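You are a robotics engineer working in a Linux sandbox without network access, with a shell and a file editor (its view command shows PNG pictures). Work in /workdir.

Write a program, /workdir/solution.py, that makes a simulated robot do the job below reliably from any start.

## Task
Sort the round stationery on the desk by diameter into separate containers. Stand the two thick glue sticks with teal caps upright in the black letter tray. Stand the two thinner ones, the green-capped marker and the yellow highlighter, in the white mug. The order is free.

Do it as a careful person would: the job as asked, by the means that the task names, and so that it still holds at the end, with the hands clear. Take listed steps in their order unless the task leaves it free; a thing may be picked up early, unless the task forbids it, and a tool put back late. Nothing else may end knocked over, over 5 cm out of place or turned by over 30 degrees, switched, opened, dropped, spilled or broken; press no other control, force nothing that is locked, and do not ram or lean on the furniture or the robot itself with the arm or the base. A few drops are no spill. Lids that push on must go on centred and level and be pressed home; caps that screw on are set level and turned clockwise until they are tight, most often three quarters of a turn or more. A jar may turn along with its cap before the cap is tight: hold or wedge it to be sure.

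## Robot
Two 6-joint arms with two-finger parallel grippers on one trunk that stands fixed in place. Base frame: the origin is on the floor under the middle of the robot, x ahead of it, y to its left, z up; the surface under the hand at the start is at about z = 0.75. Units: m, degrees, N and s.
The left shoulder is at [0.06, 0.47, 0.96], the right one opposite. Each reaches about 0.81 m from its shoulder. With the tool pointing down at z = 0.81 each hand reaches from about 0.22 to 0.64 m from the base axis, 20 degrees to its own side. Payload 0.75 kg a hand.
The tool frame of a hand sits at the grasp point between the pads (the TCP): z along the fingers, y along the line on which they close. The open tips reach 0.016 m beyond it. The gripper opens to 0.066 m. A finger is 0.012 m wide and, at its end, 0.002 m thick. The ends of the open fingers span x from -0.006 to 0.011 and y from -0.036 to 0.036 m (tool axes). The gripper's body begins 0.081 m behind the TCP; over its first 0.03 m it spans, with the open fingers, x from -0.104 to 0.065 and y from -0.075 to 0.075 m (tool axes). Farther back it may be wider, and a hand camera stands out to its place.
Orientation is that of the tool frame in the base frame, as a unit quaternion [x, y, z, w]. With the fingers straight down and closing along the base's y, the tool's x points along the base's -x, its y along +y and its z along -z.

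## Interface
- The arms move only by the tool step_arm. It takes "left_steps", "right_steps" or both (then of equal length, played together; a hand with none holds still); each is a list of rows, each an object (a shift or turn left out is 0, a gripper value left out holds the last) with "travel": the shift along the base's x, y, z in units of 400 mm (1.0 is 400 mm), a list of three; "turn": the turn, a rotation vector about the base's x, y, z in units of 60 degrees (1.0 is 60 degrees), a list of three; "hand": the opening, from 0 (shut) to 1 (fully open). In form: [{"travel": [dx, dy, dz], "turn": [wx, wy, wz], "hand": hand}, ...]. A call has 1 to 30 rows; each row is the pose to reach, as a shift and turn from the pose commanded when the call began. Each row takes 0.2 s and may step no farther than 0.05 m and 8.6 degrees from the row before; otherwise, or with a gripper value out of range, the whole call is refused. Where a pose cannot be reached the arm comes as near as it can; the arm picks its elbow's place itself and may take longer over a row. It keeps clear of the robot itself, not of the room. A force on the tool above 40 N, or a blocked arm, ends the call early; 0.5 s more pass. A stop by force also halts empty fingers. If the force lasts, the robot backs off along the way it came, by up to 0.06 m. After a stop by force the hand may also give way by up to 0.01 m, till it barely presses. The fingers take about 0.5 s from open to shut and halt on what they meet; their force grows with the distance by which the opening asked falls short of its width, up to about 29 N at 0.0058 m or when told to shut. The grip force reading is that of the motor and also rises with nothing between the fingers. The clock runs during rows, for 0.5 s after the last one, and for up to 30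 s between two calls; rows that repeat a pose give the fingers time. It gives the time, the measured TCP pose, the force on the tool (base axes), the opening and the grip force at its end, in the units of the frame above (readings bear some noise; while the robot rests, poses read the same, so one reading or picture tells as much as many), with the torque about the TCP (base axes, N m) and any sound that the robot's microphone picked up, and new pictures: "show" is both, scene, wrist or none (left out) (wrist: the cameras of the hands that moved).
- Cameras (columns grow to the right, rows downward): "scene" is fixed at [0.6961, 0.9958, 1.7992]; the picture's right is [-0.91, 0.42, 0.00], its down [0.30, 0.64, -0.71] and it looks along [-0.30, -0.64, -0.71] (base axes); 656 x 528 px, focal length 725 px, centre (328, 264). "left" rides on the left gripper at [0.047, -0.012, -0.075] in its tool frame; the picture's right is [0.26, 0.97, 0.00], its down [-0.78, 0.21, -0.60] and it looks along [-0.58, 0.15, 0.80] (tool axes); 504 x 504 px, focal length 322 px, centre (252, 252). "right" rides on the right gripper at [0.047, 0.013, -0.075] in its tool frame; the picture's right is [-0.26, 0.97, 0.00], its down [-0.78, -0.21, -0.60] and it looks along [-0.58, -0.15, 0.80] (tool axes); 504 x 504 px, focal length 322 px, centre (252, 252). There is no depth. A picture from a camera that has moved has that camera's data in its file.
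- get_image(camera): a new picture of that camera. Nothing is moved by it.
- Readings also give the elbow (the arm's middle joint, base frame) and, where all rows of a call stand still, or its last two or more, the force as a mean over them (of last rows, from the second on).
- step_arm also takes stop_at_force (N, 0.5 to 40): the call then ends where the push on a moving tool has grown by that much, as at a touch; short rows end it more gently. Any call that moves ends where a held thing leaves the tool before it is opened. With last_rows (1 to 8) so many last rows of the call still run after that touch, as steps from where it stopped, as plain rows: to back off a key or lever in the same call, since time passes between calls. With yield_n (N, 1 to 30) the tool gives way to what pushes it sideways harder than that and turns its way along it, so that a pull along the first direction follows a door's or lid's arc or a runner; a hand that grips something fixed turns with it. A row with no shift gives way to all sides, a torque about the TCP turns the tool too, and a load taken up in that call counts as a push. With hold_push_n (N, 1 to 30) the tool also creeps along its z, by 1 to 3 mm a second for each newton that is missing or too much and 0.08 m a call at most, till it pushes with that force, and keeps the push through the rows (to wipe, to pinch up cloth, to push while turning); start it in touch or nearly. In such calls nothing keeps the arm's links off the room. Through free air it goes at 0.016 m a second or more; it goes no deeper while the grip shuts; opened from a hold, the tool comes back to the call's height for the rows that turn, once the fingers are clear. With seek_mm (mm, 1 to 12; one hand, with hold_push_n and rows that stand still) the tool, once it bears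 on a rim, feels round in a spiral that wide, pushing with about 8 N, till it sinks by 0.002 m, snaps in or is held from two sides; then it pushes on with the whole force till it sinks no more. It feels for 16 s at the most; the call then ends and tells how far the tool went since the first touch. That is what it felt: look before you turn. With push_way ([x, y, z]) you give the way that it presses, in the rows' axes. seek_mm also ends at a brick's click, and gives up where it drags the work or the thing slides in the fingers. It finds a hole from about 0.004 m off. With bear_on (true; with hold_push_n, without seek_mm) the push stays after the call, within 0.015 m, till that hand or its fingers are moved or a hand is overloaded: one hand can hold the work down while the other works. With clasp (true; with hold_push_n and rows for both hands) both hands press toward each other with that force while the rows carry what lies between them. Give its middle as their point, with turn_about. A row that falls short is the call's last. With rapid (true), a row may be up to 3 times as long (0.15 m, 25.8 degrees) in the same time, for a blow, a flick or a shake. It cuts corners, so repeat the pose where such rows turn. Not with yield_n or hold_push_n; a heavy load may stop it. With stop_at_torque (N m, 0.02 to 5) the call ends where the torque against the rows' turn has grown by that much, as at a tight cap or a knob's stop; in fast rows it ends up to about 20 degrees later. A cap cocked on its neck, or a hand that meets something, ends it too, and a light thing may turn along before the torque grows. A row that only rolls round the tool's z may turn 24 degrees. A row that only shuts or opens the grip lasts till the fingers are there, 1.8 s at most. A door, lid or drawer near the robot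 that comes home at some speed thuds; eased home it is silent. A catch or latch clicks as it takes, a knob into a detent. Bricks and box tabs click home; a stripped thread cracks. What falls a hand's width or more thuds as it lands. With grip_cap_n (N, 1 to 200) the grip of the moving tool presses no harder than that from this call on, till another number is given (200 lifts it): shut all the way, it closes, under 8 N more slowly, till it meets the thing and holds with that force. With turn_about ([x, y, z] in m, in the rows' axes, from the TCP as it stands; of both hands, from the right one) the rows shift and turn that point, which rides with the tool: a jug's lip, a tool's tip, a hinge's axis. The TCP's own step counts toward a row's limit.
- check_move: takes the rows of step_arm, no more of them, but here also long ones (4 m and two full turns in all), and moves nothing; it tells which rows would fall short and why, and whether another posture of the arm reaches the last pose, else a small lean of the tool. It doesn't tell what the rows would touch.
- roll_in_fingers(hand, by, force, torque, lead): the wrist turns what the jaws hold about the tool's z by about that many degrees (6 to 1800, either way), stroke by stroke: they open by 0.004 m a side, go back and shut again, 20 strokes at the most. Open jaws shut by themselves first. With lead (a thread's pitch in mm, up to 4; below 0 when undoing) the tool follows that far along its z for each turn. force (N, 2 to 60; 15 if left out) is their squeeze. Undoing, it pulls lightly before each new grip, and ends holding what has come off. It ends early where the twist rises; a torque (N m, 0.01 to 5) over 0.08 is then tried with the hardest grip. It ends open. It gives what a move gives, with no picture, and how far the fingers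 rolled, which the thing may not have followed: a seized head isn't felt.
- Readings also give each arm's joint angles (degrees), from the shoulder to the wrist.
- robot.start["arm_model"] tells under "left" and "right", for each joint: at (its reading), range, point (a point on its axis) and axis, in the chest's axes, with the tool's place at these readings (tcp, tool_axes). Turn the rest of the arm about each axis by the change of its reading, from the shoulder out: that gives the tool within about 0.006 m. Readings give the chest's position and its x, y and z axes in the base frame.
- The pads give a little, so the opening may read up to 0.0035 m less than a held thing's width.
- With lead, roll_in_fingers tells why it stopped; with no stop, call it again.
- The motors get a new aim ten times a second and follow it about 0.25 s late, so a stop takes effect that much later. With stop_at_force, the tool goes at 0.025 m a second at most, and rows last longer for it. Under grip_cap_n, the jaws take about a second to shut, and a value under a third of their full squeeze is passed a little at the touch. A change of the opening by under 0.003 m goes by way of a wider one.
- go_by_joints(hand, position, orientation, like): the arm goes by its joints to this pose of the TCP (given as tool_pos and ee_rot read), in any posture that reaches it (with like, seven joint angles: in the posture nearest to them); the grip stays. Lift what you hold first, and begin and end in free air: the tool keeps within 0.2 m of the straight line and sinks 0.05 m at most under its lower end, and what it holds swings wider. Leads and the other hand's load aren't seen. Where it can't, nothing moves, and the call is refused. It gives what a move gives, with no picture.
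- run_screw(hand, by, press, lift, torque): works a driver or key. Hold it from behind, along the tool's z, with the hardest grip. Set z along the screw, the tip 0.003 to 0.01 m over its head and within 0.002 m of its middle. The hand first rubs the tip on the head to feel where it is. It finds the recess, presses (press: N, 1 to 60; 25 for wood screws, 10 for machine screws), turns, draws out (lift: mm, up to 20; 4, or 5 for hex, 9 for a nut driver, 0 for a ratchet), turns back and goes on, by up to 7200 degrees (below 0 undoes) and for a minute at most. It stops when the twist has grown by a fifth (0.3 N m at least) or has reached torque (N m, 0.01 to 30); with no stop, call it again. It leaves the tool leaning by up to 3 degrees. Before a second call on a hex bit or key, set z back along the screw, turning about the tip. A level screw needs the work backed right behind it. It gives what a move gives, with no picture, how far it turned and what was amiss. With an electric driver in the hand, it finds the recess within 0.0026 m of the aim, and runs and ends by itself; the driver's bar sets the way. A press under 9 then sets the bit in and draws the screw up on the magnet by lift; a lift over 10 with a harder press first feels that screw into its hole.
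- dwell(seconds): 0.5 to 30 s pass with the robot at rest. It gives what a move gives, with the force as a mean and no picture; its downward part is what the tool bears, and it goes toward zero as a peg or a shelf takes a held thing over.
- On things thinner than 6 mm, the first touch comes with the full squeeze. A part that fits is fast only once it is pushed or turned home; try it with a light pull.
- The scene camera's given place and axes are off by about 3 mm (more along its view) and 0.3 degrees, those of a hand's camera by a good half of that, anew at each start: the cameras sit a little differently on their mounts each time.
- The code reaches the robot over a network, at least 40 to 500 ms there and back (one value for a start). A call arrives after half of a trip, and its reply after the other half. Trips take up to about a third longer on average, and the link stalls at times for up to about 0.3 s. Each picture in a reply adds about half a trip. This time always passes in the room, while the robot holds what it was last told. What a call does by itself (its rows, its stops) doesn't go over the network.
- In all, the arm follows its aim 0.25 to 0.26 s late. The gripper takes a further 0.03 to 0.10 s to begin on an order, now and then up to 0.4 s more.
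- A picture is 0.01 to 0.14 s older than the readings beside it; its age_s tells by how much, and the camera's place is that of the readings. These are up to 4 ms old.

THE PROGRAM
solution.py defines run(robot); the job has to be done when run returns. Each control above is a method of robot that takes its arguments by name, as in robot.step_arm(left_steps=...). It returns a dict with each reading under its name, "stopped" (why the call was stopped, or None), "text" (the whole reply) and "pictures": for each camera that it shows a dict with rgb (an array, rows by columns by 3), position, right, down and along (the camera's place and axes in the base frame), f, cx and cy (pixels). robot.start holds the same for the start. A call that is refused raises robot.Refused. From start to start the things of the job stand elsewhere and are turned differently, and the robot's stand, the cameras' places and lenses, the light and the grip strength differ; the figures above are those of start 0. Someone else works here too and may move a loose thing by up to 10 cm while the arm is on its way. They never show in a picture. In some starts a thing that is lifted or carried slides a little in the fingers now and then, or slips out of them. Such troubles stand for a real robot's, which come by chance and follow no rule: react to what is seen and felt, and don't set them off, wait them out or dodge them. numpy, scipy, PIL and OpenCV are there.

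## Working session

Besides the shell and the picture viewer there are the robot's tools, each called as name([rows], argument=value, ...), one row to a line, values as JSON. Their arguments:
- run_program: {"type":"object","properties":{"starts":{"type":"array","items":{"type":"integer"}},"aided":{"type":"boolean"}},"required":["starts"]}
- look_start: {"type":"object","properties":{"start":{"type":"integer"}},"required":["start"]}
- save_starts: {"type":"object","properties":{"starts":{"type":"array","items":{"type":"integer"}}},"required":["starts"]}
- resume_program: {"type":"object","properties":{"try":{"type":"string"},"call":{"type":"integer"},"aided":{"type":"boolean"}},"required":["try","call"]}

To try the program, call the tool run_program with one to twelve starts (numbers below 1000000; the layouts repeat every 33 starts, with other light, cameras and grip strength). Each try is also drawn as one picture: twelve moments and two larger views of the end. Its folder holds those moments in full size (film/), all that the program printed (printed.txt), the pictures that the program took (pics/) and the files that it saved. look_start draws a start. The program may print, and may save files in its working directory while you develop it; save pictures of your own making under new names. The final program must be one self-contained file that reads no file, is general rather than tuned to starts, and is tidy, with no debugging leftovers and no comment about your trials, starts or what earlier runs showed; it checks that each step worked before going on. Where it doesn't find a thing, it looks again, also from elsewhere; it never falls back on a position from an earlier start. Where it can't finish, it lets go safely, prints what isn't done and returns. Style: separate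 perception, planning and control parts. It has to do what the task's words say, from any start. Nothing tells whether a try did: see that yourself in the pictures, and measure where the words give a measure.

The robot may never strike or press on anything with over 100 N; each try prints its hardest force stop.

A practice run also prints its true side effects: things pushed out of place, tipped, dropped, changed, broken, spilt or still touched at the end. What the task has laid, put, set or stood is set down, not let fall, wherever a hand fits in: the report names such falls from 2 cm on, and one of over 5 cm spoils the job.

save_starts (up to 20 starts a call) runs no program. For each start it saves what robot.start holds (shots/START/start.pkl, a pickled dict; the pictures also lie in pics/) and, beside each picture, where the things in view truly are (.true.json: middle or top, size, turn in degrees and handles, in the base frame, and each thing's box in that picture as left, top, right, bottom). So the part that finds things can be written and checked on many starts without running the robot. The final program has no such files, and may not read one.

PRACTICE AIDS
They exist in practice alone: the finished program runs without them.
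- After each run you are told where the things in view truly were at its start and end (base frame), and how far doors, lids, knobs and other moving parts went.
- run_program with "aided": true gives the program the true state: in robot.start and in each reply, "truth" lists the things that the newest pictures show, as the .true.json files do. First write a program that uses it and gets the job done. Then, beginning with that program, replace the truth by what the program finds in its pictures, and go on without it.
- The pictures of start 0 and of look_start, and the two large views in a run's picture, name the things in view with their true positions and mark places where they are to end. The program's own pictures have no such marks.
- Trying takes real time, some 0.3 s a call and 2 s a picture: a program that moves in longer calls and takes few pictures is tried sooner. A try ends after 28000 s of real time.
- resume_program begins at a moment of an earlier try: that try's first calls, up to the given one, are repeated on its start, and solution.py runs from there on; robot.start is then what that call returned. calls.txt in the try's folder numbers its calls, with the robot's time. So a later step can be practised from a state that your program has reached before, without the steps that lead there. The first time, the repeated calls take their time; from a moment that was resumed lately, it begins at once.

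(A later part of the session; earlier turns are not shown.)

run_program(starts=[112,113,114,115,116,117,118,119,120,121,122,123])

```text
start 112: the program ran to its end; ended at 261 s after 135 calls; force stops 0; side effects: none; picture: runs/026_start112/film.png
truly, at the start (base frame, m): glue stick middle [0.404, 0.106, 0.798], turned -47.0 degrees; tray top [0.509, 0.351, 0.755], turned -13.0 degrees; glue stick middle [0.568, 0.075, 0.798], turned 132.0 degrees; marker pen middle [0.366, -0.085, 0.759], turned -105.0 degrees; mug middle [0.553, -0.131, 0.797], turned 120.0 degrees; highlighter middle [0.454, -0.405, 0.758], turned -34.0 degrees
truly, at the end (base frame, m): glue stick middle [0.511, 0.351, 0.803], turned -17.0 degrees; tray top [0.509, 0.351, 0.755], turned -13.0 degrees; glue stick middle [0.496, 0.426, 0.803], turned 117.0 degrees; marker pen middle [0.542, -0.153, 0.824], turned 172.0 degrees; mug middle [0.553, -0.131, 0.797], turned 120.0 degrees; highlighter middle [0.577, -0.149, 0.815], turned -56.0 degrees
truly, parts that move: right monitor brighter key slides from 0 (shut) to 2 (open) mm: -0 at the start, -0 to -0 on the way, -0 at the end; right monitor dimmer key slides from 0 (shut) to 2 (open) mm: -0 at the start, -0 to -0 on the way, -0 at the end; right monitor screen turns from 0 (shut) to 12 (open) degrees: 1.6 at the start, 1.6 to 1.6 on the way, 1.6 at the end; folder cover turns from 0 (shut) to 180 (open) degrees: 180 at the start, 180 to 180 on the way, 180 at the end; stapler arm turns from 0 (shut) to 9 (open) degrees: -0 at the start, -0 to -0 on the way, -0 at the end; right mouse left button slides from 0 (shut) to 1 (open) mm: -0 at the start, -0 to -0 on the way, -0 at the end; right mouse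 right button slides from 0 (shut) to 1 (open) mm: -0 at the start, -0 to -0 on the way, -0 at the end; right monitor power key slides from 0 (shut) to 2 (open) mm: -0 at the start, -0 to -0 on the way, -0 at the end
the right arm was stopped in row 9 (right hand): the held thing left the tool; the commanded pose is now the measured one
the highlighter slipped out of the hand
the marker is not where it was
Done: the glue sticks stand in the letter tray and the pens in the mug.

start 113: the program ran to its end; ended at 278 s after 117 calls; force stops 0; side effects: none; picture: runs/026_start113/film.png
truly, at the start (base frame, m): glue stick middle [0.352, 0.018, 0.798], turned 143.0 degrees; tray top [0.471, 0.275, 0.754], turned 100.0 degrees; glue stick middle [0.613, 0.062, 0.798], turned -37.0 degrees; marker pen middle [0.374, -0.2, 0.759], turned -57.0 degrees; mug middle [0.526, -0.093, 0.797], turned -4.0 degrees; highlighter middle [0.466, -0.211, 0.758], turned 116.0 degrees; right monitor power key middle [0.649, -0.267, 0.866], slid to -0.0 (shut 0.0, open 0.002); right monitor brighter key middle [0.675, -0.268, 0.867], slid to -0.0 (shut 0.0, open 0.002); right monitor dimmer key middle [0.697, -0.269, 0.868], slid to -0.0 (shut 0.0, open 0.002); letter tray middle [0.471, 0.275, 0.782], turned 100.0 degrees
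truly, at the end (base frame, m): glue stick middle [0.547, 0.258, 0.802], turned 149.0 degrees; tray top [0.471, 0.275, 0.754], turned 101.0 degrees; glue stick middle [0.47, 0.276, 0.802], turned 7.0 degrees; marker pen middle [0.491, -0.081, 0.823], turned 179.0 degrees; mug middle [0.526, -0.093, 0.797], turned -4.0 degrees; highlighter middle [0.523, -0.101, 0.817], turned 164.0 degrees
truly, parts that move: right monitor power key slides from 0 (shut) to 2 (open) mm: -0 at the start, -0 to -0 on the way, -0 at the end; right monitor brighter key slides from 0 (shut) to 2 (open) mm: -0 at the start, -0 to -0 on the way, -0 at the end; right monitor dimmer key slides from 0 (shut) to 2 (open) mm: -0 at the start, -0 to -0 on the way, -0 at the end; right monitor screen turns from 0 (shut) to 12 (open) degrees: 1.6 at the start, 1.6 to 1.6 on the way, 1.6 at the end; right mouse right button slides from 0 (shut) to 1 (open) mm: -0 at the start, -0 to -0 on the way, -0 at the end
the mug is not where it was
Done: the glue sticks stand in the letter tray and the pens in the mug.

start 114: the program ran to its end; ended at 247 s after 122 calls; force stops 0; side effects: none; picture: runs/026_start114/film.png
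truly, at the start (base frame, m): glue stick middle [0.316, -0.005, 0.798], turned 98.0 degrees; tray top [0.423, 0.343, 0.754], turned -76.0 degrees; glue stick middle [0.503, 0.014, 0.798], turned -32.0 degrees; marker pen middle [0.336, -0.111, 0.759], turned 30.0 degrees; mug middle [0.532, -0.111, 0.797], turned -119.0 degrees; highlighter middle [0.444, -0.367, 0.758], turned -92.0 degrees; letter tray middle [0.423, 0.343, 0.782], turned -76.0 degrees
truly, at the end (base frame, m): glue stick middle [0.487, 0.388, 0.802], turned 77.0 degrees; tray top [0.423, 0.343, 0.754], turned -76.0 degrees; glue stick middle [0.421, 0.343, 0.802], turned -98.0 degrees; marker pen middle [0.547, -0.075, 0.823], turned 17.0 degrees; mug middle [0.532, -0.111, 0.797], turned -119.0 degrees; highlighter middle [0.554, -0.094, 0.815], turned 32.0 degrees; letter tray middle [0.423, 0.343, 0.782], turned -76.0 degrees
truly, parts that move: right monitor power key slides from 0 (shut) to 2 (open) mm: -0 at the start, -0 to -0 on the way, -0 at the end; right monitor brighter key slides from 0 (shut) to 2 (open) mm: -0 at the start, -0 to -0 on the way, -0 at the end; right monitor dimmer key slides from 0 (shut) to 2 (open) mm: -0 at the start, -0 to -0 on the way, -0 at the end; right monitor screen turns from 0 (shut) to 12 (open) degrees: 1.6 at the start, 1.6 to 1.6 on the way, 1.6 at the end; folder cover turns from 0 (shut) to 180 (open) degrees: 180 at the start, 180 to 180 on the way, 180 at the end; stapler arm turns from 0 (shut) to 9 (open) degrees: -0 at the start, -0 to -0 on the way, -0 at the end
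the left arm was stopped in row 11 (left hand): the held thing left the tool; the commanded pose is now the measured one
the first glue stick slipped out of the hand
Done: the glue sticks stand in the letter tray and the pens in the mug.

start 115: the program ran to its end; ended at 262 s after 118 calls; force stops 0; side effects: none; picture: runs/026_start115/film.png
truly, at the start (base frame, m): glue stick middle [0.444, 0.153, 0.798], turned -85.0 degrees; tray top [0.476, 0.389, 0.754], turned 77.0 degrees; glue stick middle [0.496, -0.035, 0.798], turned -127.0 degrees; marker pen middle [0.415, -0.075, 0.759], turned 129.0 degrees; mug middle [0.625, -0.115, 0.797], turned -56.0 degrees; highlighter middle [0.536, -0.291, 0.758], turned -37.0 degrees; right monitor power key middle [0.649, -0.167, 0.866], slid to -0.0 (shut 0.0, open 0.002); right monitor brighter key middle [0.675, -0.168, 0.867], slid to -0.0 (shut 0.0, open 0.002); letter tray middle [0.476, 0.389, 0.782], turned 77.0 degrees; right monitor dimmer key middle [0.697, -0.169, 0.868], slid to -0.0 (shut 0.0, open 0.002)
truly, at the end (base frame, m): glue stick middle [0.542, 0.343, 0.802], turned -10.0 degrees; tray top [0.476, 0.389, 0.754], turned 77.0 degrees; glue stick middle [0.475, 0.392, 0.802], turned 22.0 degrees; marker pen middle [0.596, -0.096, 0.823], turned -164.0 degrees; mug middle [0.625, -0.115, 0.797], turned -56.0 degrees; highlighter middle [0.629, -0.108, 0.817], turned 3.0 degrees
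truly, parts that move: right monitor power key slides from 0 (shut) to 2 (open) mm: -0 at the start, -0 to -0 on the way, -0 at the end; right monitor brighter key slides from 0 (shut) to 2 (open) mm: -0 at the start, -0 to -0 on the way, -0 at the end; right monitor dimmer key slides from 0 (shut) to 2 (open) mm: -0 at the start, -0 to -0 on the way, -0 at the end; right monitor screen turns from 0 (shut) to 12 (open) degrees: 1.6 at the start, 1.6 to 1.6 on the way, 1.6 at the end; right monitor tilt joint turns from -5 (shut) to 22 (open) degrees: 0 at the start, 0 to 0 on the way, 0 at the end; right monitor height slide slides from 0 (shut) to 100 (open) mm: 46.7 at the start, 46.7 to 46.7 on the way, 46.7 at the end; right mouse left button slides from 0 (shut) to 1 (open) mm: -0 at the start, -0 to -0 on the way, -0 at the end; right mouse right button slides from 0 (shut) to 1 (open) mm: -0 at the start, -0 to -0 on the way, -0 at the end
Done: the glue sticks stand in the letter tray and the pens in the mug.

start 116: the program ran to its end; ended at 229 s after 109 calls; force stops 0; side effects: none; picture: runs/026_start116/film.png
truly, at the start (base frame, m): glue stick middle [0.424, 0.101, 0.798], turned 73.0 degrees; tray top [0.422, 0.362, 0.754], turned -90.0 degrees; glue stick middle [0.508, -0.022, 0.798], turned 114.0 degrees; marker pen middle [0.383, 0.004, 0.759], turned -149.0 degrees; mug middle [0.414, -0.169, 0.797], turned -145.0 degrees; highlighter middle [0.551, -0.298, 0.758], turned -62.0 degrees; right monitor power key middle [0.599, -0.217, 0.866], slid to -0.0 (shut 0.0, open 0.002); right monitor brighter key middle [0.625, -0.218, 0.867], slid to -0.0 (shut 0.0, open 0.002); letter tray middle [0.422, 0.362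, 0.782], turned -90.0 degrees; right monitor dimmer key middle [0.647, -0.219, 0.868], slid to -0.0 (shut 0.0, open 0.002)
truly, at the end (base frame, m): glue stick middle [0.494, 0.332, 0.802], turned -167.0 degrees; tray top [0.422, 0.362, 0.754], turned -90.0 degrees; glue stick middle [0.42, 0.363, 0.802], turned -170.0 degrees; marker pen middle [0.408, -0.168, 0.824], turned 19.0 degrees; mug middle [0.414, -0.169, 0.797], turned -145.0 degrees; highlighter middle [0.436, -0.168, 0.815], turned -64.0 degrees; right monitor power key middle [0.599, -0.217, 0.866], slid to -0.0 (shut 0.0, open 0.002); letter tray middle [0.422, 0.362, 0.782], turned -90.0 degrees
truly, parts that move: right monitor power key slides from 0 (shut) to 2 (open) mm: -0 at the start, -0 to -0 on the way, -0 at the end; right monitor brighter key slides from 0 (shut) to 2 (open) mm: -0 at the start, -0 to -0 on the way, -0 at the end; right monitor dimmer key slides from 0 (shut) to 2 (open) mm: -0 at the start, -0 to -0 on the way, -0 at the end; right monitor screen turns from 0 (shut) to 12 (open) degrees: 1.6 at the start, 1.6 to 1.6 on the way, 1.6 at the end; right monitor tilt joint turns from -5 (shut) to 22 (open) degrees: 0 at the start, 0 to 0 on the way, 0 at the end; right mouse left button slides from 0 (shut) to 1 (open) mm: -0 at the start, -0 to -0 on the way, -0 at the end; right mouse right button slides from 0 (shut) to 1 (open) mm: -0 at the start, -0 to -0 on the way, -0 at the end; stapler arm turns from 0 (shut) to 9 (open) degrees: -0 at the start, -0 to -0 on the way, -0 at the end
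Done: the glue sticks stand in the letter tray and the pens in the mug.

start 117: the program ran to its end; ended at 230 s after 106 calls; force stops 0; side effects: none; picture: runs/026_start117/film.png
truly, at the start (base frame, m): glue stick middle [0.416, 0.1, 0.798], turned -75.0 degrees; tray top [0.457, 0.443, 0.754], turned 7.0 degrees; glue stick middle [0.434, 0.154, 0.798], turned -16.0 degrees; marker pen middle [0.348, -0.143, 0.759], turned 81.0 degrees; mug middle [0.544, -0.063, 0.797], turned -30.0 degrees; highlighter middle [0.499, -0.295, 0.758], turned -149.0 degrees; letter tray middle [0.457, 0.443, 0.782], turned 7.0 degrees
truly, at the end (base frame, m): glue stick middle [0.458, 0.442, 0.802], turned -59.0 degrees; tray top [0.457, 0.443, 0.754], turned 7.0 degrees; glue stick middle [0.436, 0.366, 0.802], turned 29.0 degrees; marker pen middle [0.511, -0.065, 0.823], turned -179.0 degrees; mug middle [0.544, -0.063, 0.797], turned -30.0 degrees; highlighter middle [0.543, -0.047, 0.816], turned -3.0 degrees
truly, parts that move: right monitor power key slides from 0 (shut) to 2 (open) mm: -0 at the start, -0 to -0 on the way, -0 at the end; right monitor brighter key slides from 0 (shut) to 2 (open) mm: -0 at the start, -0 to -0 on the way, -0 at the end; right monitor dimmer key slides from 0 (shut) to 2 (open) mm: -0 at the start, -0 to -0 on the way, -0 at the end; folder cover turns from 0 (shut) to 180 (open) degrees: 180 at the start, 180 to 180 on the way, 180 at the end; right monitor tilt joint turns from -5 (shut) to 22 (open) degrees: 0 at the start, 0 to 0 on the way, 0 at the end; right monitor height slide slides from 0 (shut) to 100 (open) mm: 46.7 at the start, 46.7 to 46.7 on the way, 46.7 at the end; right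 monitor screen turns from 0 (shut) to 12 (open) degrees: 1.6 at the start, 1.6 to 1.6 on the way, 1.6 at the end; right mouse left button slides from 0 (shut) to 1 (open) mm: -0 at the start, -0 to -0 on the way, -0 at the end
Done: the glue sticks stand in the letter tray and the pens in the mug.

start 118: the program ran to its end; ended at 275 s after 112 calls; force stops 0; side effects: none; picture: runs/026_start118/film.png
truly, at the start (base frame, m): glue stick middle [0.463, -0.023, 0.798], turned 139.0 degrees; tray top [0.385, 0.304, 0.754], turned 3.0 degrees; glue stick middle [0.528, 0.0, 0.798], turned 56.0 degrees; marker pen middle [0.336, -0.141, 0.759], turned 64.0 degrees; mug middle [0.436, -0.289, 0.797], turned -166.0 degrees; highlighter middle [0.312, -0.423, 0.758], turned 108.0 degrees; letter tray middle [0.385, 0.304, 0.782], turned 3.0 degrees
truly, at the end (base frame, m): glue stick middle [0.359, 0.233, 0.802], turned -146.0 degrees; tray top [0.385, 0.304, 0.754], turned 3.0 degrees; glue stick middle [0.387, 0.302, 0.802], turned 26.0 degrees; marker pen middle [0.451, -0.302, 0.822], turned -70.0 degrees; mug middle [0.436, -0.289, 0.797], turned -166.0 degrees; highlighter middle [0.446, -0.273, 0.815], turned 160.0 degrees; letter tray middle [0.385, 0.304, 0.782], turned 3.0 degrees
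truly, parts that move: right monitor power key slides from 0 (shut) to 2 (open) mm: -0 at the start, -0 to -0 on the way, -0 at the end; right monitor brighter key slides from 0 (shut) to 2 (open) mm: -0 at the start, -0 to -0 on the way, -0 at the end; right monitor dimmer key slides from 0 (shut) to 2 (open) mm: -0 at the start, -0 to -0 on the way, -0 at the end; right monitor screen turns from 0 (shut) to 12 (open) degrees: 1.6 at the start, 1.6 to 1.6 on the way, 1.6 at the end; right mouse right button slides from 0 (shut) to 1 (open) mm: -0 at the start, -0 to -0 on the way, -0 at the end; right mouse left button slides from 0 (shut) to 1 (open) mm: -0 at the start, -0 to -0 on the way, -0 at the end; stapler arm turns from 0 (shut) to 9 (open) degrees: -0 at the start, -0 to -0 on the way, -0 at the end
Done: the glue sticks stand in the letter tray and the pens in the mug.

start 119: the program ran to its end; ended at 235 s after 112 calls; force stops 0; side effects: none; picture: runs/026_start119/film.png
truly, at the start (base frame, m): glue stick middle [0.395, 0.133, 0.798], turned 157.0 degrees; tray top [0.459, 0.478, 0.754], turned -4.0 degrees; glue stick middle [0.552, 0.208, 0.798], turned 85.0 degrees; marker pen middle [0.389, -0.091, 0.759], turned 148.0 degrees; mug middle [0.425, 0.034, 0.797], turned 108.0 degrees; highlighter middle [0.475, -0.226, 0.758], turned 21.0 degrees; right monitor power key middle [0.649, -0.167, 0.866], slid to -0.0 (shut 0.0, open 0.002); right monitor brighter key middle [0.675, -0.168, 0.867], slid to -0.0 (shut 0.0, open 0.002); letter tray middle [0.459, 0.478, 0.782], turned -4.0 degrees; right monitor dimmer key middle [0.697, -0.169, 0.868], slid to -0.0 (shut 0.0, open 0.002)
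truly, at the end (base frame, m): glue stick middle [0.463, 0.474, 0.802], turned -172.0 degrees; tray top [0.459, 0.478, 0.754], turned -4.0 degrees; glue stick middle [0.437, 0.548, 0.802], turned 85.0 degrees; marker pen middle [0.44, -0.002, 0.824], turned -95.0 degrees; mug middle [0.425, 0.034, 0.797], turned 108.0 degrees; highlighter middle [0.429, 0.032, 0.816], turned -120.0 degrees
truly, parts that move: right monitor power key slides from 0 (shut) to 2 (open) mm: -0 at the start, -0 to -0 on the way, -0 at the end; right monitor brighter key slides from 0 (shut) to 2 (open) mm: -0 at the start, -0 to -0 on the way, -0 at the end; right monitor dimmer key slides from 0 (shut) to 2 (open) mm: -0 at the start, -0 to -0 on the way, -0 at the end; folder cover turns from 0 (shut) to 180 (open) degrees: 180 at the start, 180 to 180 on the way, 180 at the end; right monitor screen turns from 0 (shut) to 12 (open) degrees: 1.6 at the start, 1.6 to 1.6 on the way, 1.6 at the end
Done: the glue sticks stand in the letter tray and the pens in the mug.

start 120: the program ran to its end; ended at 277 s after 112 calls; force stops 0; side effects: none; picture: runs/026_start120/film.png
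truly, at the start (base frame, m): glue stick middle [0.354, 0.019, 0.798], turned 103.0 degrees; tray top [0.47, 0.38, 0.754], turned 149.0 degrees; glue stick middle [0.587, -0.014, 0.798], turned 151.0 degrees; marker pen middle [0.387, -0.084, 0.759], turned 159.0 degrees; mug middle [0.551, -0.149, 0.797], turned 83.0 degrees; highlighter middle [0.47, -0.287, 0.758], turned 83.0 degrees; letter tray middle [0.47, 0.38, 0.782], turned 149.0 degrees
truly, at the end (base frame, m): glue stick middle [0.471, 0.378, 0.802], turned 116.0 degrees; tray top [0.47, 0.38, 0.754], turned 149.0 degrees; glue stick middle [0.532, 0.423, 0.802], turned 131.0 degrees; marker pen middle [0.527, -0.173, 0.824], turned 150.0 degrees; mug middle [0.551, -0.149, 0.797], turned 83.0 degrees; highlighter middle [0.561, -0.174, 0.815], turned 118.0 degrees
truly, parts that move: right monitor power key slides from 0 (shut) to 2 (open) mm: -0 at the start, -0 to -0 on the way, -0 at the end; right monitor brighter key slides from 0 (shut) to 2 (open) mm: -0 at the start, -0 to -0 on the way, -0 at the end; right monitor dimmer key slides from 0 (shut) to 2 (open) mm: -0 at the start, -0 to -0 on the way, -0 at the end; right monitor screen turns from 0 (shut) to 12 (open) degrees: 1.6 at the start, 1.6 to 1.6 on the way, 1.6 at the end; right monitor tilt joint turns from -5 (shut) to 22 (open) degrees: 0 at the start, 0 to 0 on the way, 0 at the end; right monitor height slide slides from 0 (shut) to 100 (open) mm: 46.7 at the start, 46.7 to 46.7 on the way, 46.7 at the end; stapler arm turns from 0 (shut) to 9 (open) degrees: -0 at the start, -0 to -0 on the way, -0 at the end; right mouse left button slides from 0 (shut) to 1 (open) mm: -0 at the start, -0 to -0 on the way, -0 at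 the end
the highlighter is not where it was
Done: the glue sticks stand in the letter tray and the pens in the mug.

start 121: the program ran to its end; ended at 229 s after 105 calls; force stops 0; side effects: none; picture: runs/026_start121/film.png
truly, at the start (base frame, m): glue stick middle [0.369, -0.033, 0.798], turned -85.0 degrees; tray top [0.376, 0.274, 0.754], turned -178.0 degrees; glue stick middle [0.409, -0.082, 0.798], turned -163.0 degrees; marker pen middle [0.315, -0.158, 0.759], turned -111.0 degrees; mug middle [0.522, -0.075, 0.797], turned 6.0 degrees; highlighter middle [0.475, -0.292, 0.758], turned 42.0 degrees; right monitor power key middle [0.599, -0.267, 0.866], slid to -0.0 (shut 0.0, open 0.002); right monitor brighter key middle [0.625, -0.268, 0.867], slid to -0.0 (shut 0.0, open 0.002); right monitor dimmer key middle [0.647, -0.269, 0.868], slid to -0.0 (shut 0.0, open 0.002); letter tray middle [0.376, 0.274, 0.782], turned -178.0 degrees
truly, at the end (base frame, m): glue stick middle [0.35, 0.204, 0.802], turned -25.0 degrees; tray top [0.376, 0.274, 0.754], turned -178.0 degrees; glue stick middle [0.376, 0.273, 0.802], turned -58.0 degrees; marker pen middle [0.485, -0.08, 0.824], turned 3.0 degrees; mug middle [0.522, -0.075, 0.797], turned 6.0 degrees; highlighter middle [0.516, -0.086, 0.816], turned 120.0 degrees; letter tray middle [0.376, 0.274, 0.782], turned -178.0 degrees; right monitor power key middle [0.599, -0.267, 0.866], slid to -0.0 (shut 0.0, open 0.002); right monitor brighter key middle [0.625, -0.268, 0.867], slid to -0.0 (shut 0.0, open 0.002)
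truly, parts that move: right monitor power key slides from 0 (shut) to 2 (open) mm: -0 at the start, -0 to -0 on the way, -0 at the end; right monitor brighter key slides from 0 (shut) to 2 (open) mm: -0 at the start, -0 to -0 on the way, -0 at the end; right monitor dimmer key slides from 0 (shut) to 2 (open) mm: -0 at the start, -0 to -0 on the way, -0 at the end; right monitor screen turns from 0 (shut) to 12 (open) degrees: 1.6 at the start, 1.6 to 1.6 on the way, 1.6 at the end; right mouse left button slides from 0 (shut) to 1 (open) mm: -0 at the start, -0 to -0 on the way, -0 at the end
Done: the glue sticks stand in the letter tray and the pens in the mug.

start 122: the program ran to its end; ended at 240 s after 115 calls; force stops 0; side effects: none; picture: runs/026_start122/film.png
truly, at the start (base frame, m): glue stick middle [0.446, -0.017, 0.798], turned 1.0 degrees; tray top [0.42, 0.309, 0.754], turned 23.0 degrees; glue stick middle [0.444, 0.047, 0.798], turned -171.0 degrees; marker pen middle [0.307, -0.179, 0.759], turned 94.0 degrees; mug middle [0.415, -0.192, 0.797], turned 115.0 degrees; highlighter middle [0.33, -0.309, 0.758], turned -23.0 degrees; right monitor power key middle [0.599, -0.217, 0.866], slid to -0.0 (shut 0.0, open 0.002); right monitor brighter key middle [0.625, -0.218, 0.867], slid to -0.0 (shut 0.0, open 0.002); right monitor dimmer key middle [0.647, -0.219, 0.868], slid to -0.0 (shut 0.0, open 0.002); letter tray middle [0.42, 0.309, 0.782], turned 23.0 degrees; right monitor cord middle [0.647, -0.441, 0.796]
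truly, at the end (base frame, m): glue stick middle [0.366, 0.359, 0.802], turned -13.0 degrees; tray top [0.42, 0.309, 0.754], turned 23.0 degrees; glue stick middle [0.424, 0.306, 0.802], turned -171.0 degrees; marker pen middle [0.404, -0.208, 0.822], turned 154.0 degrees; mug middle [0.415, -0.192, 0.797], turned 115.0 degrees; highlighter middle [0.438, -0.209, 0.816], turned -41.0 degrees; letter tray middle [0.42, 0.309, 0.782], turned 23.0 degrees; right monitor power key middle [0.599, -0.217, 0.866], slid to -0.0 (shut 0.0, open 0.002)
truly, parts that move: right monitor power key slides from 0 (shut) to 2 (open) mm: -0 at the start, -0 to -0 on the way, -0 at the end; right monitor brighter key slides from 0 (shut) to 2 (open) mm: -0 at the start, -0 to -0 on the way, -0 at the end; right monitor dimmer key slides from 0 (shut) to 2 (open) mm: -0 at the start, -0 to -0 on the way, -0 at the end; right monitor screen turns from 0 (shut) to 12 (open) degrees: 1.6 at the start, 1.6 to 1.6 on the way, 1.6 at the end; right monitor tilt joint turns from -5 (shut) to 22 (open) degrees: 0 at the start, 0 to 0 on the way, 0 at the end
Done: the glue sticks stand in the letter tray and the pens in the mug.

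start 123: the program ran to its end; ended at 240 s after 107 calls; force stops 0; side effects: none; picture: runs/026_start123/film.png
truly, at the start (base frame, m): glue stick middle [0.393, 0.079, 0.798], turned -58.0 degrees; tray top [0.52, 0.32, 0.754], turned 0.0 degrees; glue stick middle [0.595, 0.104, 0.798], turned -43.0 degrees; marker pen middle [0.36, -0.037, 0.759], turned -100.0 degrees; mug middle [0.516, -0.035, 0.797], turned 48.0 degrees; highlighter middle [0.569, -0.346, 0.758], turned 77.0 degrees; letter tray middle [0.52, 0.32, 0.782], turned 0.0 degrees; right monitor power key middle [0.649, -0.217, 0.866], slid to -0.0 (shut 0.0, open 0.002)
truly, at the end (base frame, m): glue stick middle [0.551, 0.389, 0.802], turned -54.0 degrees; tray top [0.52, 0.32, 0.754], turned 0.0 degrees; glue stick middle [0.52, 0.32, 0.802], turned -57.0 degrees; marker pen middle [0.498, -0.059, 0.824], turned 64.0 degrees; mug middle [0.516, -0.035, 0.797], turned 48.0 degrees; highlighter middle [0.516, -0.052, 0.815], turned 139.0 degrees
truly, parts that move: right monitor power key slides from 0 (shut) to 2 (open) mm: -0 at the start, -0 to -0 on the way, -0 at the end; right monitor brighter key slides from 0 (shut) to 2 (open) mm: -0 at the start, -0 to -0 on the way, -0 at the end; right monitor dimmer key slides from 0 (shut) to 2 (open) mm: -0 at the start, -0 to -0 on the way, -0 at the end; stapler arm turns from 0 (shut) to 9 (open) degrees: -0 at the start, -0 to -0 on the way, -0 at the end; right monitor tilt joint turns from -5 (shut) to 22 (open) degrees: 0 at the start, 0 to 0 on the way, 0 at the end; right monitor screen turns from 0 (shut) to 12 (open) degrees: 1.6 at the start, 1.6 to 1.6 on the way, 1.6 at the end; right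 mouse left button slides from 0 (shut) to 1 (open) mm: -0 at the start, -0 to -0 on the way, -0 at the end; right mouse right button slides from 0 (shut) to 1 (open) mm: -0 at the start, -0 to -0 on the way, -0 at the end
Done: the glue sticks stand in the letter tray and the pens in the mug.
```

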